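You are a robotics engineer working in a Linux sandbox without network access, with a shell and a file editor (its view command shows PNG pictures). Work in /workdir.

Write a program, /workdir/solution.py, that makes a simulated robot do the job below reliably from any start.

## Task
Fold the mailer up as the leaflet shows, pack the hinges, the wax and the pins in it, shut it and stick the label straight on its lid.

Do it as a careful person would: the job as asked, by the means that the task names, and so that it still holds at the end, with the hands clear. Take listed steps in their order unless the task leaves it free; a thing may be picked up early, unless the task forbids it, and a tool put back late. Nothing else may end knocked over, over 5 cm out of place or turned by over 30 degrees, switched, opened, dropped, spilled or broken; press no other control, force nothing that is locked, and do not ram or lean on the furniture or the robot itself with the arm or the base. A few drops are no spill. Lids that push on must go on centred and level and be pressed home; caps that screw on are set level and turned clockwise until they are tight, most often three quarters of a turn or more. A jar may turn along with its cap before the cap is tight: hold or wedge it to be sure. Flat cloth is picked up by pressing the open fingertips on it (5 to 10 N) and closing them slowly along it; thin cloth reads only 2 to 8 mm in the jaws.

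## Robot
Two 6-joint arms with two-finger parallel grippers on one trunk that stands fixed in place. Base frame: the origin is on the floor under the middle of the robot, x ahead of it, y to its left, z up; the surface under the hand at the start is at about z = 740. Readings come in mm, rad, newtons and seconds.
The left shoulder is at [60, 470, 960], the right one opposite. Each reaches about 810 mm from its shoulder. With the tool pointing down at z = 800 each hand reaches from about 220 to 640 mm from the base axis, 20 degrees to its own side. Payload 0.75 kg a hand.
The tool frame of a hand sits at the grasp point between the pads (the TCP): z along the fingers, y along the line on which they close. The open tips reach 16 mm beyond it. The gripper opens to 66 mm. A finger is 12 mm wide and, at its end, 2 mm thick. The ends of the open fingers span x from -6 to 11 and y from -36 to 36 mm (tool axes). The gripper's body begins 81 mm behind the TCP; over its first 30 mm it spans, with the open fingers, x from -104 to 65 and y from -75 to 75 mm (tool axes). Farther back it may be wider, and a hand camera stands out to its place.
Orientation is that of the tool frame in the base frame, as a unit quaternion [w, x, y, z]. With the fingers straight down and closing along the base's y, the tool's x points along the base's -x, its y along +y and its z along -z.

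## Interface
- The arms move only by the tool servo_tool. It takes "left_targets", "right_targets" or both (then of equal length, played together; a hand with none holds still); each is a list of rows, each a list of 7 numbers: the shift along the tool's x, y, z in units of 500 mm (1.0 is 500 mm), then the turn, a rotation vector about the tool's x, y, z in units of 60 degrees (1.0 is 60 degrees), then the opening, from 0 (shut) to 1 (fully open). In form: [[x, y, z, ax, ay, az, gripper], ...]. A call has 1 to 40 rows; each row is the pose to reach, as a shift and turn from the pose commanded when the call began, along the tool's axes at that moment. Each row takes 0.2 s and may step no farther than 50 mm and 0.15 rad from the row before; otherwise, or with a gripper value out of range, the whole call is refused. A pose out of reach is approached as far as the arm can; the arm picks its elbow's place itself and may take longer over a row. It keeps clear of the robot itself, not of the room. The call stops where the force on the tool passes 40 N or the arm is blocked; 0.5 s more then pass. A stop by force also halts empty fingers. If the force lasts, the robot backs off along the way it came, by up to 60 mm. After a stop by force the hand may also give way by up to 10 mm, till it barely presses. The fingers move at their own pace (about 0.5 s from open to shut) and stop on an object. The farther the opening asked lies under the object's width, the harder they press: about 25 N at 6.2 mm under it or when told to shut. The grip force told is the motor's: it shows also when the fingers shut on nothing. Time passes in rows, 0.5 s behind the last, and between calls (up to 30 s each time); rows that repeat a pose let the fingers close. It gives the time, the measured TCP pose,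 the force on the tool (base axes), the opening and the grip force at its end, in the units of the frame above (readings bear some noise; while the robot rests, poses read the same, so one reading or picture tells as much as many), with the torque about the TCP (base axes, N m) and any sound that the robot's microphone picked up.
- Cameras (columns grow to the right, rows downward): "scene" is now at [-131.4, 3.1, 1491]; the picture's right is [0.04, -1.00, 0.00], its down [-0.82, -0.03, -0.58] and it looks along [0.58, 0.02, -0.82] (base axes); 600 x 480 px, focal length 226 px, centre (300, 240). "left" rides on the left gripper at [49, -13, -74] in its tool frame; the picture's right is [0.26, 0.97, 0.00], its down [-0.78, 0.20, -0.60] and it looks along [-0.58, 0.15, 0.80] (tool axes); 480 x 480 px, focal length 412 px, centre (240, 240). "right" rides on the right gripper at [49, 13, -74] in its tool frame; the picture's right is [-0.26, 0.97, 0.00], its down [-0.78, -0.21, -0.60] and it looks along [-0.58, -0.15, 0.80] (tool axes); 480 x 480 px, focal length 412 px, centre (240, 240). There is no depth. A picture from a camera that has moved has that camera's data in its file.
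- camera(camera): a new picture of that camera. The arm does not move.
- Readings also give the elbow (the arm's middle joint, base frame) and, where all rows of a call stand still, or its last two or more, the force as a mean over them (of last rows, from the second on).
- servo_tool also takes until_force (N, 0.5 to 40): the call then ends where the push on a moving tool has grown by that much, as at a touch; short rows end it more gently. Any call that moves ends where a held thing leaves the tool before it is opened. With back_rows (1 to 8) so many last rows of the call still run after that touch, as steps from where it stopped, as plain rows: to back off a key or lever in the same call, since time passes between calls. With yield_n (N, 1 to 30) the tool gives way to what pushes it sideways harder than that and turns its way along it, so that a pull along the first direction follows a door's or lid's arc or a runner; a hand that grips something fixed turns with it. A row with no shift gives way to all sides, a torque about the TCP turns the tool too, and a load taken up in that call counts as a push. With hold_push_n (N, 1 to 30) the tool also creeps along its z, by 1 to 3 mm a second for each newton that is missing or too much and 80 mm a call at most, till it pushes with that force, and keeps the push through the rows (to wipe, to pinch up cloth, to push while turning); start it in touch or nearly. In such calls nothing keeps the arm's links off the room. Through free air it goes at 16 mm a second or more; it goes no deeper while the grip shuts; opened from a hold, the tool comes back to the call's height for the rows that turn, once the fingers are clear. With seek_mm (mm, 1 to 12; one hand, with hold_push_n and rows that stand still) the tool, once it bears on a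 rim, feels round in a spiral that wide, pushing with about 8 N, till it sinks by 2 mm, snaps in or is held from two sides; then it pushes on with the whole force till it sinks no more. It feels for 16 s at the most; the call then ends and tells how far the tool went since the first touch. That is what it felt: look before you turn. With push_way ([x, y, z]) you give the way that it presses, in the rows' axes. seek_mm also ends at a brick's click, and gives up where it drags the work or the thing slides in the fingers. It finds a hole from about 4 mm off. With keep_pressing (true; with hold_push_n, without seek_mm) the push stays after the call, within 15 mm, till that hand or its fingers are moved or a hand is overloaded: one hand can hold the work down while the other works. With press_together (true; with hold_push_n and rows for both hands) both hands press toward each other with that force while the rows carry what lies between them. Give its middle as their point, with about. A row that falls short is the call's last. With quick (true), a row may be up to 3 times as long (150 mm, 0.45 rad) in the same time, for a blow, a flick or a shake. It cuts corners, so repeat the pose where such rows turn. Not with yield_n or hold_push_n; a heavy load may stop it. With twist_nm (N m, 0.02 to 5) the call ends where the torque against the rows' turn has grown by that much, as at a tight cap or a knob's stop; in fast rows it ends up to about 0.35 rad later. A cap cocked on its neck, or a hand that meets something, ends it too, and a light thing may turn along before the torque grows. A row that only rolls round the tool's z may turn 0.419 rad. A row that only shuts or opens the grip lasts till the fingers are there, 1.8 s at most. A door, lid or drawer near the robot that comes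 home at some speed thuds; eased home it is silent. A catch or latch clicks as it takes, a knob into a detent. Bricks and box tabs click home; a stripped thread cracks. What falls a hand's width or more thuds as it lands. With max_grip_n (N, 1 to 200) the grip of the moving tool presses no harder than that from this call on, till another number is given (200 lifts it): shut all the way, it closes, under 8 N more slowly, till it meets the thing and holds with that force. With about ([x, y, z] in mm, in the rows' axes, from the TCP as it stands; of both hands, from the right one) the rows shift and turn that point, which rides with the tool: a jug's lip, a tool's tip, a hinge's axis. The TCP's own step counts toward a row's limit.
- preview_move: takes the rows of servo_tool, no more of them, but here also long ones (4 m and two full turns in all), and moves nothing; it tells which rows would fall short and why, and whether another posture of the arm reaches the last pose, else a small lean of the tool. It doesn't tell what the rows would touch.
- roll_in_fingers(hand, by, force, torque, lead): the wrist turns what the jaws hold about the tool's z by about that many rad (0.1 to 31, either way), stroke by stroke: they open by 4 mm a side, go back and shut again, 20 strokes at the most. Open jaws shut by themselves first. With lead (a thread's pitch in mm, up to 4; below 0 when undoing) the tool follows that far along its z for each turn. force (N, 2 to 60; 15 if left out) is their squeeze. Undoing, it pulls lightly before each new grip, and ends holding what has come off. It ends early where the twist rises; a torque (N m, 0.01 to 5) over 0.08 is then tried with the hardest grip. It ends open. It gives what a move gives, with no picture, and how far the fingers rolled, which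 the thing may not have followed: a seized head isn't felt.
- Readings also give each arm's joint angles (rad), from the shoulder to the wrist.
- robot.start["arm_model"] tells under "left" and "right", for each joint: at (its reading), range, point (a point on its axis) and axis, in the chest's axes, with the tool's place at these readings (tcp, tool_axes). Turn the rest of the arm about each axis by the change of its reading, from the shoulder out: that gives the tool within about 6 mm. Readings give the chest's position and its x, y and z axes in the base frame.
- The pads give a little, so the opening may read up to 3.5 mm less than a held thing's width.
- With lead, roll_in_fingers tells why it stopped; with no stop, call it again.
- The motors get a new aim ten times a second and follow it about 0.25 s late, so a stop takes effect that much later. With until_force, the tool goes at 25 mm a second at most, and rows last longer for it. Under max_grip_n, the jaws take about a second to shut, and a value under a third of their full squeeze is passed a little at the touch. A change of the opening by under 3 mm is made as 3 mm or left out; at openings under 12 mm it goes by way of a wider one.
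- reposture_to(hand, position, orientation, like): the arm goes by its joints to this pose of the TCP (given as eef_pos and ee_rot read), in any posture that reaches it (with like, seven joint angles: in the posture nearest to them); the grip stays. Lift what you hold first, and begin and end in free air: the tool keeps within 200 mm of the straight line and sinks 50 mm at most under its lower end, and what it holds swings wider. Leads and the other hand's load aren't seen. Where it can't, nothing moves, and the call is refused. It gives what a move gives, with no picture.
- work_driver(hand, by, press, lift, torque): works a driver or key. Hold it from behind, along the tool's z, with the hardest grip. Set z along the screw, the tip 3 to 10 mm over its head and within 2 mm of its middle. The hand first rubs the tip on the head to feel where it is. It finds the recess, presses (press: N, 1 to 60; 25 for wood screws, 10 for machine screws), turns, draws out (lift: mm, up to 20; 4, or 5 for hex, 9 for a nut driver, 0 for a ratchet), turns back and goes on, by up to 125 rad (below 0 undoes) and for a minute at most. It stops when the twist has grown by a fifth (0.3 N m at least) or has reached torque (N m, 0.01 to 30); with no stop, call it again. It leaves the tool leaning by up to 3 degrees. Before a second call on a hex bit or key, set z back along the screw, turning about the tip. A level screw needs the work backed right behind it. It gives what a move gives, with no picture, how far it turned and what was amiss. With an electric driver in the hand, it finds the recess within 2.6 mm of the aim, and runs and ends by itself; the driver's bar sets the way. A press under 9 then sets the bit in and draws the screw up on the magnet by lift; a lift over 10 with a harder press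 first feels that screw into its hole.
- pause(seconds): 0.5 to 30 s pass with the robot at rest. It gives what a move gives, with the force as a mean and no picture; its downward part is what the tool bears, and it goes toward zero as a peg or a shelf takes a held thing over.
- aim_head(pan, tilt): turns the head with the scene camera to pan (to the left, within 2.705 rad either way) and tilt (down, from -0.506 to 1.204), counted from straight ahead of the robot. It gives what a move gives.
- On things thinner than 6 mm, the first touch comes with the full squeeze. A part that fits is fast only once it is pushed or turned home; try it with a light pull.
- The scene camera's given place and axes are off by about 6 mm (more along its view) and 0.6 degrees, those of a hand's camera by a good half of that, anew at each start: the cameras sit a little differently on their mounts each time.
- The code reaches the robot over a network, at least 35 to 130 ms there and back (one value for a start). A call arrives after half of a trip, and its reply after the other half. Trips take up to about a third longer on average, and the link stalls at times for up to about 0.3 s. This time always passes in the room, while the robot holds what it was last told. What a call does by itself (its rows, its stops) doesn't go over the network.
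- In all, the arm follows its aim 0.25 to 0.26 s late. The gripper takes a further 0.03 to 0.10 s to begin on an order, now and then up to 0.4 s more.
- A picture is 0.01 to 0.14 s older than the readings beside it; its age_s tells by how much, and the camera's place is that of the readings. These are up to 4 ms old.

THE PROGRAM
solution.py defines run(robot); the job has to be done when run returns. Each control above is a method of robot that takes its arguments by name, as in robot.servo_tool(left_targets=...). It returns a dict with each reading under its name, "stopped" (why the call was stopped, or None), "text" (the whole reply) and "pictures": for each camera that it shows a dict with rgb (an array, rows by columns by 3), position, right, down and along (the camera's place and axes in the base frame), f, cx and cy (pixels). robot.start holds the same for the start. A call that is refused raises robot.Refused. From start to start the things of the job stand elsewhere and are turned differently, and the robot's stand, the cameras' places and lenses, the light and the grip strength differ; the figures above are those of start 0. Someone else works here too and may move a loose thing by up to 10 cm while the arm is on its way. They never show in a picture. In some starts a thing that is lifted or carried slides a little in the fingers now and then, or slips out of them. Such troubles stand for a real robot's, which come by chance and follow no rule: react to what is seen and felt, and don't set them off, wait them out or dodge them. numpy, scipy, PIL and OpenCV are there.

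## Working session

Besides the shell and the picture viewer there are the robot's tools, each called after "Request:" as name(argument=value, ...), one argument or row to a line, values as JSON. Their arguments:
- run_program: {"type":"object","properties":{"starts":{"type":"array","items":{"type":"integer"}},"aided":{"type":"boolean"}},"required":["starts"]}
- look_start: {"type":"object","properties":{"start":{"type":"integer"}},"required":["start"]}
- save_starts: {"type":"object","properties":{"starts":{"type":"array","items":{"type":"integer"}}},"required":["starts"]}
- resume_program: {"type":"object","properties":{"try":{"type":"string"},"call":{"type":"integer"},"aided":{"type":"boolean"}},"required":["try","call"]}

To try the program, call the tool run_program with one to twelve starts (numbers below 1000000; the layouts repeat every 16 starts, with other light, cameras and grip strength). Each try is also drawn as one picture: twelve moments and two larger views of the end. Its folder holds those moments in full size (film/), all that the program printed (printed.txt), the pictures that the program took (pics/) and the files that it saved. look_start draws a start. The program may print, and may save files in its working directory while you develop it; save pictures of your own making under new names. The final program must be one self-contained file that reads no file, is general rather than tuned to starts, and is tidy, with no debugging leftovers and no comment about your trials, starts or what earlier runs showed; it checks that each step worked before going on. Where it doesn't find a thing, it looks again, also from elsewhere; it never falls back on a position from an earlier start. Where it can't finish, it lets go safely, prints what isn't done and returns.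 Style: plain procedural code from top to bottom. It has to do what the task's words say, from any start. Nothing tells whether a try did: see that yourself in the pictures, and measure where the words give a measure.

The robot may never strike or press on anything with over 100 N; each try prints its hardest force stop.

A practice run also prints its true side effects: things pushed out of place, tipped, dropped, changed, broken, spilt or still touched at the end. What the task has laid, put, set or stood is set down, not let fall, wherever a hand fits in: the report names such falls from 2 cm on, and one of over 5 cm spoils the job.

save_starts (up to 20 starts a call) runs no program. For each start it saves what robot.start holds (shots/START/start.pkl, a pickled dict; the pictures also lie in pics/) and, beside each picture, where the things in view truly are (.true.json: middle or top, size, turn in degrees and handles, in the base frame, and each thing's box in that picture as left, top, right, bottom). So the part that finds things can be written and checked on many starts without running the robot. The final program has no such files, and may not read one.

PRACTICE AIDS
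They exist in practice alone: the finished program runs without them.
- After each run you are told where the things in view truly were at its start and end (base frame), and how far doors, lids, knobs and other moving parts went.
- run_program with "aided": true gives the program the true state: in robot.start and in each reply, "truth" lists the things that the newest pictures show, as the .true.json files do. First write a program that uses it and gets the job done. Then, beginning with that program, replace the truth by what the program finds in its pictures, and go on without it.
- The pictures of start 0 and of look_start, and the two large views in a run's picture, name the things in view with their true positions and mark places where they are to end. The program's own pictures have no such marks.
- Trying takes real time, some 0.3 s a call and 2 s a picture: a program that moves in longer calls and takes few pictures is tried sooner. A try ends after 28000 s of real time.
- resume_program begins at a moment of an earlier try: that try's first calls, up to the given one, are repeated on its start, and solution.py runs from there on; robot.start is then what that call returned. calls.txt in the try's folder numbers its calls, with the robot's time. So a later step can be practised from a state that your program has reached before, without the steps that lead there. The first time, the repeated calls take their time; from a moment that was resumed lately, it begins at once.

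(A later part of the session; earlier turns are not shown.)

Request:
run_program(
  starts=[49,57,54,48,38,44],
  aided=true,
)

```text
start 49: the program ran to its end; ended at 498 s after 258 calls; force stops 0; side effects: none; picture: runs/121_start49/film.png
truly, at the start (base frame, mm): mailer middle [317.0, 170.0, 741.0], turned -66.0 degrees; hinges middle [385.0, 534.0, 753.0], turned 21.0 degrees; mailer inside top [320.0, 172.0, 743.0], turned -66.0 degrees; wax middle [565.0, 501.0, 750.0], turned 4.0 degrees; pins middle [365.0, 408.0, 752.0], turned 164.0 degrees; label middle [471.0, -256.0, 815.0], turned -88.0 degrees; mailer right front ear middle [291.0, 29.0, 741.0], turned to -0.0 degrees (shut 90.0, open 0.0); mailer left lid wing middle [423.0, 333.0, 741.0], turned to 0.0 degrees (shut 90.0, open 0.0); mailer left back ear middle [343.0, 311.0, 741.0], turned to 0.0 degrees (shut 90.0, open 0.0); mailer right outer wall middle [367.0, 55.0, 741.0], turned to -0.0 degrees (shut 90.0, open 0.0); mailer right wall top middle [380.0, 26.0, 741.0], turned to 0.0 degrees (shut 90.0, open 0.0); mailer left inner wall middle [242.0, 342.0, 741.0], turned to 0.0 degrees (shut 90.0, open 0.0); mailer right inner wall middle [392.0, -1.0, 741.0], turned to 0.0 degrees (shut 90.0, open 0.0); mailer front wall middle [242.0, 138.0, 741.0], turned to 0.0 degrees (shut 90.0, open 0.0); mailer left wall top middle [254.0, 314.0, 741.0], turned to 0.0 degrees (shut 90.0, open 0.0); mailer left outer wall middle [266.0, 286.0, 741.0], turned to -0.0 degrees (shut 90.0, open 0.0)
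truly, at the end (base frame, mm): mailer middle [317.0, 170.0, 741.0], turned -66.0 degrees; hinges middle [341.0, 468.0, 753.0], turned 22.0 degrees; mailer inside top [320.0, 172.0, 743.0], turned -66.0 degrees; wax middle [479.0, 491.0, 750.0], turned 4.0 degrees; pins middle [355.0, 408.0, 752.0], turned 164.0 degrees; label middle [471.0, -256.0, 815.0], turned -88.0 degrees; mailer left inner wall middle [242.0, 342.0, 741.0], turned to 0.0 degrees (shut 90.0, open 0.0); mailer left wall top middle [254.0, 314.0, 741.0], turned to 0.0 degrees (shut 90.0, open 0.0); mailer left outer wall middle [266.0, 286.0, 741.0], turned to -0.0 degrees (shut 90.0, open 0.0); mailer left back ear middle [343.0, 311.0, 741.0], turned to 0.0 degrees (shut 90.0, open 0.0); mailer left lid wing middle [423.0, 333.0, 741.0], turned to 0.0 degrees (shut 90.0, open 0.0)
truly, parts that move: mailer right front ear turns from 90 (shut) to 0 (open) degrees: -0 at the start, -0 to -0 on the way, -0 at the end; mailer left lid wing turns from 90 (shut) to 0 (open) degrees: 0 at the start, 0 to 0 on the way, 0 at the end; mailer left back ear turns from 90 (shut) to 0 (open) degrees: 0 at the start, 0 to 0 on the way, 0 at the end; mailer right outer wall turns from 90 (shut) to 0 (open) degrees: -0 at the start, -0 to -0 on the way, -0 at the end; mailer right wall top turns from 90 (shut) to 0 (open) degrees: 0 at the start, 0 to 0 on the way, 0 at the end; mailer left inner wall turns from 90 (shut) to 0 (open) degrees: 0 at the start, 0 to 0 on the way, 0 at the end; mailer right inner wall turns from 90 (shut) to 0 (open) degrees: 0 at the start, 0 to 0 on the way, 0 at the end; mailer front wall turns from 90 (shut) to 0 (open) degrees: 0 at the start, 0 to 0 on the way, 0 at the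 end
hard 25

start 57: the program ran to its end; ended at 377 s after 182 calls; force stops 0; side effects: none; picture: runs/121_start57/film.png
truly, at the start (base frame, mm): mailer middle [417.0, 105.0, 741.0], turned 42.0 degrees; hinges middle [267.0, 508.0, 753.0], turned 62.0 degrees; mailer inside top [415.0, 108.0, 743.0], turned 42.0 degrees; wax middle [584.0, 463.0, 750.0], turned -83.0 degrees; pins middle [488.0, 398.0, 752.0], turned 18.0 degrees; label middle [400.0, -210.0, 815.0], turned -74.0 degrees; mailer left wall top middle [302.0, -1.0, 741.0], turned to 0.0 degrees (shut 90.0, open 0.0); mailer left inner wall middle [279.0, -21.0, 741.0], turned to 0.0 degrees (shut 90.0, open 0.0); mailer left outer wall middle [324.0, 20.0, 741.0], turned to -0.0 degrees (shut 90.0, open 0.0); mailer left back ear middle [276.0, 84.0, 741.0], turned to 0.0 degrees (shut 90.0, open 0.0); mailer left front ear middle [384.0, -34.0, 741.0], turned to -0.0 degrees (shut 90.0, open 0.0); mailer left lid wing middle [229.0, 153.0, 741.0], turned to 0.0 degrees (shut 90.0, open 0.0); mailer back wall middle [362.0, 166.0, 741.0], turned to -0.0 degrees (shut 90.0, open 0.0); mailer front wall middle [472.0, 45.0, 741.0], turned to 0.0 degrees (shut 90.0, open 0.0); mailer right lid wing middle [387.0, 297.0, 741.0], turned to 0.0 degrees (shut 90.0, open 0.0); mailer lid middle [309.0, 224.0, 741.0], turned to -0.0 degrees (shut 90.0, open 0.0)
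truly, at the end (base frame, mm): mailer middle [417.0, 105.0, 741.0], turned 42.0 degrees; hinges middle [267.0, 508.0, 753.0], turned 62.0 degrees; mailer inside top [415.0, 108.0, 743.0], turned 42.0 degrees; wax middle [534.0, 464.0, 750.0], turned -81.0 degrees; pins middle [488.0, 399.0, 752.0], turned 18.0 degrees; label middle [400.0, -210.0, 815.0], turned -74.0 degrees; mailer tuck flap middle [257.0, 281.0, 741.0], turned to -0.0 degrees (shut 90.0, open 0.0); cubby divider middle [380.0, -709.0, 778.0], turned 0.0 degrees; mailer right lid wing middle [387.0, 297.0, 741.0], turned to 0.0 degrees (shut 90.0, open 0.0); mailer lid middle [309.0, 224.0, 741.0], turned to -0.0 degrees (shut 90.0, open 0.0); cubby divider middle [380.0, -751.0, 778.0], turned 0.0 degrees; divider block middle [380.0, -730.0, 751.0], turned -90.0 degrees
truly, parts that move: mailer left wall top turns from 90 (shut) to 0 (open) degrees: 0 at the start, 0 to 0 on the way, 0 at the end; mailer left inner wall turns from 90 (shut) to 0 (open) degrees: 0 at the start, 0 to 0 on the way, 0 at the end; mailer left outer wall turns from 90 (shut) to 0 (open) degrees: -0 at the start, -0 to -0 on the way, -0 at the end; mailer left back ear turns from 90 (shut) to 0 (open) degrees: 0 at the start, 0 to 0 on the way, 0 at the end; mailer left front ear turns from 90 (shut) to 0 (open) degrees: -0 at the start, -0 to -0 on the way, -0 at the end; mailer left lid wing turns from 90 (shut) to 0 (open) degrees: 0 at the start, 0 to 0 on the way, 0 at the end; mailer back wall turns from 90 (shut) to 0 (open) degrees: -0 at the start, -0 to -0 on the way, -0 at the end; mailer front wall turns from 90 (shut) to 0 (open) degrees: 0 at the start, 0 to 0 on the way, 0 at the end
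hard 200

start 54: the program ran to its end; ended at 479 s after 250 calls; force stops 0; side effects: none; picture: runs/121_start54/film.png
truly, at the start (base frame, mm): mailer middle [355.0, 154.0, 741.0], turned -102.0 degrees; hinges middle [371.0, 436.0, 753.0], turned -55.0 degrees; mailer inside top [359.0, 153.0, 743.0], turned -102.0 degrees; wax middle [602.0, 279.0, 750.0], turned -65.0 degrees; pins middle [589.0, 411.0, 752.0], turned -58.0 degrees; label middle [395.0, -213.0, 815.0], turned -122.0 degrees; mailer right wall top middle [323.0, 1.0, 741.0], turned to 0.0 degrees (shut 90.0, open 0.0); mailer right inner wall middle [317.0, -29.0, 741.0], turned to 0.0 degrees (shut 90.0, open 0.0); mailer right outer wall middle [329.0, 31.0, 741.0], turned to -0.0 degrees (shut 90.0, open 0.0); mailer right front ear middle [252.0, 55.0, 741.0], turned to -0.0 degrees (shut 90.0, open 0.0); mailer right back ear middle [409.0, 22.0, 741.0], turned to 0.0 degrees (shut 90.0, open 0.0); mailer front wall middle [276.0, 171.0, 741.0], turned to 0.0 degrees (shut 90.0, open 0.0); mailer back wall middle [435.0, 137.0, 741.0], turned to -0.0 degrees (shut 90.0, open 0.0); mailer right lid wing middle [492.0, 16.0, 741.0], turned to 0.0 degrees (shut 90.0, open 0.0); mailer left inner wall middle [394.0, 337.0, 741.0], turned to 0.0 degrees (shut 90.0, open 0.0); mailer left wall top middle [388.0, 308.0, 741.0], turned to 0.0 degrees (shut 90.0, open 0.0)
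truly, at the end (base frame, mm): mailer middle [355.0, 154.0, 741.0], turned -102.0 degrees; hinges middle [363.0, 444.0, 753.0], turned -54.0 degrees; mailer inside top [359.0, 153.0, 743.0], turned -102.0 degrees; wax middle [598.0, 284.0, 750.0], turned -66.0 degrees; pins middle [573.0, 412.0, 752.0], turned -62.0 degrees; label middle [395.0, -213.0, 815.0], turned -122.0 degrees; mailer left front ear middle [301.0, 287.0, 741.0], turned to -0.0 degrees (shut 90.0, open 0.0); mailer left inner wall middle [394.0, 337.0, 741.0], turned to 0.0 degrees (shut 90.0, open 0.0); mailer left wall top middle [388.0, 308.0, 741.0], turned to 0.0 degrees (shut 90.0, open 0.0); mailer left outer wall middle [381.0, 278.0, 741.0], turned to -0.0 degrees (shut 90.0, open 0.0); label feeder middle [435.0, -239.0, 777.0], turned -122.0 degrees
truly, parts that move: mailer right wall top turns from 90 (shut) to 0 (open) degrees: 0 at the start, 0 to 0 on the way, 0 at the end; mailer right inner wall turns from 90 (shut) to 0 (open) degrees: 0 at the start, 0 to 0 on the way, 0 at the end; mailer right outer wall turns from 90 (shut) to 0 (open) degrees: -0 at the start, -0 to -0 on the way, -0 at the end; mailer right front ear turns from 90 (shut) to 0 (open) degrees: -0 at the start, -0 to -0 on the way, -0 at the end; mailer right back ear turns from 90 (shut) to 0 (open) degrees: 0 at the start, 0 to 0 on the way, 0 at the end; mailer front wall turns from 90 (shut) to 0 (open) degrees: 0 at the start, 0 to 0 on the way, 0 at the end; mailer back wall turns from 90 (shut) to 0 (open) degrees: -0 at the start, -0 to -0 on the way, -0 at the end; mailer right lid wing turns from 90 (shut) to 0 (open) degrees: 0 at the start, 0 to 0 on the way, 0 at the end
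hard 18

start 48: the program ran to its end; ended at 480 s after 259 calls; force stops 0; side effects: none; picture: runs/121_start48/film.png
truly, at the start (base frame, mm): mailer middle [345.0, 48.0, 741.0], turned -8.0 degrees; hinges middle [341.0, 455.0, 753.0], turned 104.0 degrees; mailer inside top [345.0, 52.0, 743.0], turned -8.0 degrees; wax middle [566.0, 404.0, 750.0], turned 119.0 degrees; pins middle [239.0, 336.0, 752.0], turned 27.0 degrees; label middle [502.0, -200.0, 815.0], turned -127.0 degrees; mailer front wall middle [333.0, -33.0, 741.0], turned to 0.0 degrees (shut 90.0, open 0.0); mailer left front ear middle [216.0, -14.0, 741.0], turned to -0.0 degrees (shut 90.0, open 0.0); mailer left outer wall middle [220.0, 66.0, 741.0], turned to -0.0 degrees (shut 90.0, open 0.0); mailer back wall middle [357.0, 128.0, 741.0], turned to -0.0 degrees (shut 90.0, open 0.0); mailer left back ear middle [239.0, 144.0, 741.0], turned to 0.0 degrees (shut 90.0, open 0.0); mailer right front ear middle [450.0, -49.0, 741.0], turned to -0.0 degrees (shut 90.0, open 0.0); mailer right outer wall middle [469.0, 29.0, 741.0], turned to -0.0 degrees (shut 90.0, open 0.0); mailer lid middle [368.0, 207.0, 741.0], turned to -0.0 degrees (shut 90.0, open 0.0); mailer right back ear middle [474.0, 109.0, 741.0], turned to 0.0 degrees (shut 90.0, open 0.0); mailer left lid wing middle [263.0, 224.0, 741.0], turned to 0.0 degrees (shut 90.0, open 0.0)
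truly, at the end (base frame, mm): mailer middle [345.0, 48.0, 741.0], turned -8.0 degrees; hinges middle [339.0, 461.0, 753.0], turned 104.0 degrees; mailer inside top [345.0, 52.0, 743.0], turned -8.0 degrees; wax middle [547.0, 411.0, 750.0], turned 116.0 degrees; pins middle [256.0, 356.0, 752.0], turned 26.0 degrees; label middle [502.0, -200.0, 815.0], turned -127.0 degrees; mailer tuck flap middle [380.0, 283.0, 741.0], turned to -0.0 degrees (shut 90.0, open 0.0); mailer left lid wing middle [263.0, 224.0, 741.0], turned to 0.0 degrees (shut 90.0, open 0.0)
truly, parts that move: mailer front wall turns from 90 (shut) to 0 (open) degrees: 0 at the start, 0 to 0 on the way, 0 at the end; mailer left front ear turns from 90 (shut) to 0 (open) degrees: -0 at the start, -0 to -0 on the way, -0 at the end; mailer left outer wall turns from 90 (shut) to 0 (open) degrees: -0 at the start, -0 to -0 on the way, -0 at the end; mailer back wall turns from 90 (shut) to 0 (open) degrees: -0 at the start, -0 to -0 on the way, -0 at the end; mailer left back ear turns from 90 (shut) to 0 (open) degrees: 0 at the start, 0 to 0 on the way, 0 at the end; mailer right front ear turns from 90 (shut) to 0 (open) degrees: -0 at the start, -0 to -0 on the way, -0 at the end; mailer right outer wall turns from 90 (shut) to 0 (open) degrees: -0 at the start, -0 to -0 on the way, -0 at the end; mailer lid turns from 90 (shut) to 0 (open) degrees: -0 at the start, -0 to -0 on the way, -0 at the end
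hard 18

start 38: the program ran to its end; ended at 489 s after 248 calls; force stops 0; side effects: none; picture: runs/121_start38/film.png
truly, at the start (base frame, mm): mailer middle [355.0, 154.0, 741.0], turned -102.0 degrees; hinges middle [371.0, 436.0, 753.0], turned -55.0 degrees; mailer inside top [359.0, 153.0, 743.0], turned -102.0 degrees; wax middle [602.0, 279.0, 750.0], turned -65.0 degrees; pins middle [589.0, 411.0, 752.0], turned -58.0 degrees; label middle [395.0, -213.0, 815.0], turned -122.0 degrees; mailer right front ear middle [252.0, 55.0, 741.0], turned to -0.0 degrees (shut 90.0, open 0.0); mailer right outer wall middle [329.0, 31.0, 741.0], turned to -0.0 degrees (shut 90.0, open 0.0); mailer right wall top middle [323.0, 1.0, 741.0], turned to 0.0 degrees (shut 90.0, open 0.0); mailer right inner wall middle [317.0, -29.0, 741.0], turned to 0.0 degrees (shut 90.0, open 0.0); mailer right back ear middle [409.0, 22.0, 741.0], turned to 0.0 degrees (shut 90.0, open 0.0); mailer front wall middle [276.0, 171.0, 741.0], turned to 0.0 degrees (shut 90.0, open 0.0); mailer back wall middle [435.0, 137.0, 741.0], turned to -0.0 degrees (shut 90.0, open 0.0); mailer right lid wing middle [492.0, 16.0, 741.0], turned to 0.0 degrees (shut 90.0, open 0.0); mailer lid middle [513.0, 121.0, 741.0], turned to -0.0 degrees (shut 90.0, open 0.0); mailer left front ear middle [301.0, 287.0, 741.0], turned to -0.0 degrees (shut 90.0, open 0.0)
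truly, at the end (base frame, mm): mailer middle [355.0, 154.0, 741.0], turned -102.0 degrees; hinges middle [294.0, 479.0, 753.0], turned -56.0 degrees; mailer inside top [359.0, 153.0, 743.0], turned -102.0 degrees; wax middle [599.0, 284.0, 750.0], turned -66.0 degrees; pins middle [533.0, 422.0, 752.0], turned -60.0 degrees; label middle [395.0, -213.0, 815.0], turned -122.0 degrees; mailer left front ear middle [301.0, 287.0, 741.0], turned to -0.0 degrees (shut 90.0, open 0.0); mailer left inner wall middle [394.0, 337.0, 741.0], turned to 0.0 degrees (shut 90.0, open 0.0); mailer left wall top middle [388.0, 308.0, 741.0], turned to 0.0 degrees (shut 90.0, open 0.0); mailer left outer wall middle [381.0, 278.0, 741.0], turned to -0.0 degrees (shut 90.0, open 0.0); label feeder middle [435.0, -239.0, 777.0], turned -122.0 degrees
truly, parts that move: mailer right front ear turns from 90 (shut) to 0 (open) degrees: -0 at the start, -0 to -0 on the way, -0 at the end; mailer right outer wall turns from 90 (shut) to 0 (open) degrees: -0 at the start, -0 to -0 on the way, -0 at the end; mailer right wall top turns from 90 (shut) to 0 (open) degrees: 0 at the start, 0 to 0 on the way, 0 at the end; mailer right inner wall turns from 90 (shut) to 0 (open) degrees: 0 at the start, 0 to 0 on the way, 0 at the end; mailer right back ear turns from 90 (shut) to 0 (open) degrees: 0 at the start, 0 to 0 on the way, 0 at the end; mailer front wall turns from 90 (shut) to 0 (open) degrees: 0 at the start, 0 to 0 on the way, 0 at the end; mailer back wall turns from 90 (shut) to 0 (open) degrees: -0 at the start, -0 to -0 on the way, -0 at the end; mailer right lid wing turns from 90 (shut) to 0 (open) degrees: 0 at the start, 0 to 0 on the way, 0 at the end
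hard 200

start 44: the program ran to its end; ended at 486 s after 248 calls; force stops 0; side effects: none; picture: runs/121_start44/film.png
truly, at the start (base frame, mm): mailer middle [303.0, 180.0, 741.0], turned -70.0 degrees; hinges middle [406.0, 556.0, 753.0], turned -86.0 degrees; mailer inside top [307.0, 181.0, 743.0], turned -70.0 degrees; wax middle [459.0, 424.0, 750.0], turned -47.0 degrees; pins middle [563.0, 310.0, 752.0], turned -68.0 degrees; label middle [464.0, -219.0, 815.0], turned -118.0 degrees; mailer right front ear middle [268.0, 41.0, 741.0], turned to -0.0 degrees (shut 90.0, open 0.0); mailer right wall top middle [356.0, 32.0, 741.0], turned to 0.0 degrees (shut 90.0, open 0.0); mailer right inner wall middle [366.0, 4.0, 741.0], turned to 0.0 degrees (shut 90.0, open 0.0); mailer right outer wall middle [346.0, 61.0, 741.0], turned to -0.0 degrees (shut 90.0, open 0.0); mailer left back ear middle [338.0, 318.0, 741.0], turned to 0.0 degrees (shut 90.0, open 0.0); mailer right back ear middle [418.0, 95.0, 741.0], turned to 0.0 degrees (shut 90.0, open 0.0); mailer front wall middle [226.0, 152.0, 741.0], turned to 0.0 degrees (shut 90.0, open 0.0); mailer left lid wing middle [419.0, 335.0, 741.0], turned to 0.0 degrees (shut 90.0, open 0.0); mailer left inner wall middle [240.0, 356.0, 741.0], turned to 0.0 degrees (shut 90.0, open 0.0); mailer left wall top middle [250.0, 327.0, 741.0], turned to 0.0 degrees (shut 90.0, open 0.0)
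truly, at the end (base frame, mm): mailer middle [303.0, 180.0, 741.0], turned -70.0 degrees; hinges middle [406.0, 557.0, 753.0], turned -86.0 degrees; mailer inside top [307.0, 181.0, 743.0], turned -70.0 degrees; wax middle [458.0, 422.0, 750.0], turned -47.0 degrees; pins middle [563.0, 308.0, 752.0], turned -69.0 degrees; label middle [464.0, -219.0, 815.0], turned -118.0 degrees; mailer left inner wall middle [240.0, 356.0, 741.0], turned to 0.0 degrees (shut 90.0, open 0.0); mailer left wall top middle [250.0, 327.0, 741.0], turned to 0.0 degrees (shut 90.0, open 0.0); mailer left outer wall middle [260.0, 298.0, 741.0], turned to -0.0 degrees (shut 90.0, open 0.0); mailer left back ear middle [338.0, 318.0, 741.0], turned to 0.0 degrees (shut 90.0, open 0.0); mailer left lid wing middle [419.0, 335.0, 741.0], turned to 0.0 degrees (shut 90.0, open 0.0); cubby divider middle [380.0, -759.0, 778.0], turned 0.0 degrees
truly, parts that move: mailer right front ear turns from 90 (shut) to 0 (open) degrees: -0 at the start, -0 to -0 on the way, -0 at the end; mailer right wall top turns from 90 (shut) to 0 (open) degrees: 0 at the start, 0 to 0 on the way, 0 at the end; mailer right inner wall turns from 90 (shut) to 0 (open) degrees: 0 at the start, 0 to 0 on the way, 0 at the end; mailer right outer wall turns from 90 (shut) to 0 (open) degrees: -0 at the start, -0 to -0 on the way, -0 at the end; mailer left back ear turns from 90 (shut) to 0 (open) degrees: 0 at the start, 0 to 0 on the way, 0 at the end; mailer right back ear turns from 90 (shut) to 0 (open) degrees: 0 at the start, 0 to 0 on the way, 0 at the end; mailer front wall turns from 90 (shut) to 0 (open) degrees: 0 at the start, 0 to 0 on the way, 0 at the end; mailer left lid wing turns from 90 (shut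) to 0 (open) degrees: 0 at the start, 0 to 0 on the way, 0 at the end
hard 200
```

```bash
cd /workdir; for s in 49 57 54 48 38 44; do echo == $s; grep "CARRY\|!" runs/121_start$s/log.txt | sed 's/(left hand).*now the measured one//' | awk '/!/{r=$5 $6 $7 $8} /CARRY/{printf "%s/%s g%s %s%s; ", substr($3,1,1), $4, $8, $9, ($9=="SLIP" ? "@" r " " $11 $12 $13 $14 $15 : "")} END{print ""}'; done
```

```text
== 49
h/12 g9.8 SLIP@row8[] 19.6[-19.6-24.443.4][2.3,; h/25 g25.7 ok; h/12 g9.8 ok; h/25 g24.7 ok; h/12 g9.3 ok; h/25 g25.4 ok; p/12 g9.3 ok; p/25 g24.9 ok; p/12 g9.5 ok; p/25 g24.3 ok; p/12 g10.3 ok; p/25 g24.6 ok; w/25 g24.7 ok; w/12 g9.2 ok; w/25 g24.5 ok; w/12 g10.1 SLIP@row8[] 17.6[-25.8-0.546.8][-0.9,; w/25 g25.1 ok; w/12 g10.0 ok; 
== 57
p/12 g10.2 ok; p/200 g27.7 ok; p/12 g10.9 ok; p/200 g28.3 ok; p/12 g10.2 ok; p/200 g27.4 ok; w/200 g27.5 ok; w/12 g10.5 ok; w/200 g27.9 ok; w/12 g10.4 ok; w/200 g27.9 SLIP@row7[] 0.0[-86.91.743.4][0.1,; w/12 g10.3 ok; 
== 54
h/12 g10.0 ok; h/18 g16.0 ok; h/12 g10.1 ok; h/18 g14.9 ok; h/12 g10.6 SLIP@row20[] 1.8[-24.226.145.4][-1.5,; h/18 g15.2 ok; p/12 g10.1 ok; p/18 g15.9 ok; p/12 g10.1 ok; p/18 g15.9 ok; p/12 g10.6 SLIP@row5[] 9.9[-63.617.544.]; p/18 g15.7 ok; w/18 g15.9 ok; w/12 g9.8 ok; w/18 g16.2 ok; w/12 g10.7 ok; w/18 g15.4 ok; w/12 g10.2 ok; 
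== 48
h/12 g10.3 ok; h/18 g16.1 ok; h/12 g10.3 ok; h/18 g16.1 ok; h/12 g10.4 ok; h/18 g15.7 ok; p/12 g9.9 ok; p/18 g15.9 SLIP@row6[] 3.8[39.856.546.]; p/12 g10.0 ok; p/18 g15.7 ok; p/12 g10.2 ok; p/18 g15.6 ok; w/18 g16.1 ok; w/12 g10.2 ok; w/18 g16.2 ok; w/12 g10.0 ok; w/18 g15.9 SLIP@row5[] 0.0[-74.718.745.3][0.6,; w/12 g10.9 ok; 
== 38
h/12 g0.0 ok; h/200 g20.4 ok; h/12 g0.2 ok; h/200 g19.3 ok; h/12 g14.6 ok; h/200 g18.8 ok; p/12 g9.8 ok; p/200 g26.1 ok; p/12 g9.9 SLIP@row6[] 16.4[-74.321.243.5][-2.5,; p/200 g25.4 SLIP@row6[] 0.0[-81.25.943.6][-1.4,; p/12 g10.0 ok; p/200 g25.4 ok; w/200 g26.1 ok; w/12 g10.4 ok; w/200 g26.1 ok; w/12 g9.8 ok; w/200 g25.7 ok; w/12 g10.0 ok; 
== 44
h/12 g9.9 ok; h/200 g32.9 ok; h/12 g9.5 ok; h/200 g33.2 ok; h/12 g10.2 ok; h/200 g32.9 ok; p/12 g9.2 ok; p/200 g33.3 ok; p/12 g9.8 ok; p/200 g33.2 ok; p/12 g9.4 ok; p/200 g32.9 ok; w/200 g33.1 ok; w/12 g9.2 ok; w/200 g33.3 ok; w/12 g9.9 ok; w/200 g33.2 ok; w/12 g10.0 ok; 
```

```bash
cd /workdir; grep "CARRY hinges\|item hinges" runs/121_start38/log.txt | cut -c1-200; cat dev/sim.py; sed -n 221,281p dev/p40_see.py
```

```text
  43  item hinges [365.3 427.7] 26 (array([-5.7, -8.3]), 0, [740.0, 766.0], 0) 
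  47  CARRY hinges 12 w 0.0 g 0.0 ok w 0.0 [ 0.8 -0.6 44.3] [-2.9, 0.5, 0.4]
  58  CARRY hinges 200 w 0.0 g 20.4 ok w 0.0 [-0.4 -1.7 43.5] [-2.5, 0.2, 1.1]
  70  CARRY hinges 12 w 0.0 g 0.2 ok w 0.0 [ 0.8 -1.3 45.5] [-2.9, -0.2, 0.8]
  78  CARRY hinges 200 w 0.0 g 19.3 ok w 0.0 [ 1.6  0.5 46.4] [-3.6, 0.7, 0.2]
  86  CARRY hinges 12 w 0.0 g 14.6 ok w 0.0 [-0.1  1.5 44.7] [-3.1, 0.3, 0.8]
  95  CARRY hinges 200 w 0.0 g 18.8 ok w 0.0 [ 0.3 -0.3 44. ] [-2.6, 0.4, 1.3]
import sys, time, pickle, json, glob, gzip, os
exec(open('/workdir/final.py').read())
exec(open('/workdir/dev/off.py').read().replace("exec(open('/workdir/solution.py').read())", ''))
np.set_printoptions(precision=0, suppress=True)
real_map, real_look, rc, rp = map_things, look, choose, plan_slide
for seed in map(int, sys.argv[1:] or range(16)):
    n = seed % 16; t0 = time.time(); map_things, look = real_map, real_look; rng = np.random.default_rng(seed)
    fake_heights(n); T = S['T']; H = S['heights']
    S['heights'] = H * ((H > 40) | (MAP_Y > 470)); S['bulk'] = np.maximum(S['heights'], cv2.dilate(S['heights'] * (S['heights'] > 40), disk(5)))
    S['label'] = np.r_[T['label']['centre'][:2], np.radians(T['label']['yaw'])]
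    folders = sorted(f for f in glob.glob('/workdir/runs/1[1-9]*_start*') if int(f.split('start')[-1]) % 16 == n and int(f.split('/')[-1][:3]) >= 117 and os.path.exists(f + '/log.txt') and 'PINCH_UP' in open(f + '/log.txt').read() and 'RESUME' not in open(f + '/log.txt').read())
    if folders:
        k = int(next(l for l in open(folders[0] + '/log.txt') if 'PINCH_UP' in l).split()[0])
        _, s, m = pickle.load(gzip.open(folders[0] + '/mark_%d.pkl' % k, 'rb'))
        S.update({k: v.astype(np.float32 if k in ('heights', 'bulk') else np.uint8) for k, v in m.items()}); S['items'] = s['items']
        if seed >= 16 or 1: S['cal'] = s['cal']
    if seed >= 16:
        for _ in range(500):
            S['box'].update(x=rng.uniform(290, 470), y=rng.uniform(-10, 215), yaw=rng.uniform(-np.pi, np.pi))
            if crowding(here())[0] == 0: break
    out = ['(%.0f,%.0f,%.0f)' % tuple(here()[0] * [1, 1, 57.3])]; S['trained'] = ['left']
    def nop(*a, **k): return True
    for f in 'park look map_things move travel settle wait press_on lift_off stroke follow together find_item peel_label lay_label back_out'.split(): globals()[f] = nop
    def locate(*a):
        x = rng.normal(size=3) * ((7, 7, 0.05) if sys._getframe(1).f_code.co_name == 'slide' else (3, 3, 0.015))
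        for k, d in zip(('x', 'y', 'yaw'), x): S['box'][k] += d
    S['reply'] = dict(S['reply'], left_gripper_force=9, right_gripper_force=9)
    def jaws(*a): S['clicks'] += 2; return 0
    def where(h, point=TIP): return S['last'][h][0] + S['last'][h][1] @ point
    def move(h, *points, **k): S.setdefault('last', {})[h] = points[-1]; return True
    def aimed(h): return S['last'][h][:2]
    def choose(job):
        r = rc(job); out.append('%s%s%.0f' % (sys._getframe(1 + (sys._getframe(1).f_code.co_name == 'take_up')).f_code.co_name.replace('fold_', '')[:3], r[0][0].upper(), 10 * job_strain(job, here())[0])); return r
    def plan_slide(path, f):
        r = rp(path, f)
        if not r: out.append('NOHOLD'); return r
        n = len(next(iter(r[2].values()))); worst = slide_holds(path[:n])[r[0]][2].max()
        out.append('%s%s%s(%.0f,%.0f,%.0f)' % (r[1][0], '!' * int(worst > 0.99) + '!' * int(worst > 1.08), '>' if n == len(path) else '~', *(path[n - 1] * [1, 1, 57.3]))); return r
    try:
        nv = len(blank_views('right')[0]); label = S.pop('label')
        if nv < 100: bring([middle_job()], [[pinch_ways('tuck')], back_job()]); out.append('v%d' % len(blank_views('right')[0]))
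        S['trained'].append('right'); S['label'] = label; S['label_grips'] = label_grips()
        fold_back(0); S['box'].update({'tuck': 20., 'back ear-': -14., 'back ear+': -14., 'back': 83., 'lid': -32.}); locate(); fold_front(0); locate(); lift_flaps('inner-', 'inner+')
        work('ear', lambda: under(65, 'back ear-', 'front ear-', 'back ear+', 'front ear+'), fold_ear, 10)
        work('roll', unrolled, roll_side, 7)
        work('wing', lambda: under(79, 'wing-', 'wing+'), fold_wing, 6)
        bring([pack_job()], [tuck_job(), shut_job(), label_job()]); out.append('pack')
        S['items'] = {k: (np.r_[spot('floor', SLOTS[k], 0)[:2], S['box']['yaw'] + np.pi / 2, 0], ITEMS[k]) for k in ITEMS}
        fold_tuck(0); locate(); tuck_in(0); locate(); press_lid(); locate(); bring([label_job()]); out.append('lab%.0f' % (10 * job_strain(label_job(), here())[0])); press_label()
    except Failed as e: out.append('FAILED %s' % e)
    print(seed, '%.0fs' % (time.time() - t0), sum('(' in o for o in out) - 1, ' '.join(out), flush=True)
ITEMS = {'wax': (85, 36, 20), 'hinges': (88, 44, 26), 'pins': (60, 40, 24)}


def item_corners(place, size):
    """The corners of a small box that stands at (x, y, yaw, height of its foot)."""
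    return np.array([(a, b, c) for c in (1, 0) for a in (-0.5, 0.5) for b in (-0.5, 0.5)]) * size @ rot_z(place[2]).T + [place[0], place[1], TABLE + place[3]]


def in_box_frame(points):
    M, origin = placed('floor')
    return (points - origin) @ M


def in_mailer(item):
    return S['box']['outer+'] > 60 and (np.abs(in_box_frame(item_corners(*item).mean(0))[:2]) < [92, 54]).all()


def item_tint(view, name):
    """Above 0 where a pixel has the colour of the orange, the blue or the green box; card in the shade comes near to orange."""
    red, blue, shade = view['red'], view['blue'], np.maximum(np.log(view['level'] / view['light']), 0)
    return {'wax': red - blue - 0.8 - 0.55 * shade, 'hinges': blue - red - 0.55, 'pins': 3 * np.minimum(-red, -blue) - 0.25}[name] * (view['light'] > 28)


def item_mask(view, name, reach=22, purity=0.0):
    """What lies within the largest group of patches of a small box's colour; its white band and print split the colour up."""
    tint = cv2.morphologyEx(item_tint(view, name), cv2.MORPH_OPEN, disk(2))
    colour = (tint > max(purity * tint.max(), 0)).astype(np.uint8)
    groups = cv2.connectedComponents(cv2.dilate(colour, disk(reach)))[1] * colour
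    if not groups.any():
        return colour
    pixels = np.argwhere(groups == np.bincount(groups[groups > 0]).argmax())[:, ::-1]
    return cv2.fillConvexPoly(0 * colour, cv2.convexHull(pixels.astype(np.int32)), 1)


def item_fit(view, name, purity):
    """A small box as a picture from above shows it, lying flat or on its side, and how many pixels its outline misses by."""
    pixels = np.argwhere(item_mask(view, name, 22, purity))[:, ::-1]
    if len(pixels) < 1000:
        return None, np.inf
    ways, (length, width, height) = rot_z(np.arange(0, 6.28, 0.15))[:, :2, 0], ITEMS[name]
    extent, ray = (pixels @ ways.T).max(0) + 0.5, view['axes'] @ [*(pixels.mean(0) - view['centre']) / view['f'], 1]
    x, y, _ = view['eye'] + ray * (TABLE + height - view['eye'][2]) / ray[2]
    foot = 3.0 * in_mailer(((x, y, 0, 0), ITEMS[name]))
    fits = [(least_squares(lambda a: (project(view, item_corners((*a, foot), size)) @ ways.T).max(0) - extent, [x, y, yaw], x_scale=[1, 1, 0.03], loss='soft_l1'), size)
            for size in ((length, width, height), (length, height, width)) for yaw in (0, 1, 2)]
    fit, size = min(fits, key=lambda option: option[0].cost * (1 if option[1][2] == height else 2))
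    return (np.r_[fit.x, foot], size), np.abs(fit.fun).mean()


def item_in(view, name):
    return min((item_fit(view, name, purity) for purity in (0, 0.25, 0.5)), key=lambda found: found[1])


def item_spots(view, name):
    """The places on the table where the scene camera shows most of a small box's colour."""
    score = cv2.GaussianBlur(from_above(view, np.clip(item_tint(view, name) + 0.05, 0, 0.3) * (view['light'] > 28), 15), (0, 0), 5)
    score, spots = score * S['table'] * (S['heights'] < 40) * (MAP_X < 740) * (MAP_Y > -120), []
    for _ in range(2):
        spots.append(np.array([MAP_X.flat[score.argmax()], MAP_Y.flat[score.argmax()]]))
        score = score * (np.hypot(MAP_X - spots[-1][0], MAP_Y - spots[-1][1]) > 120)
    return spots
```

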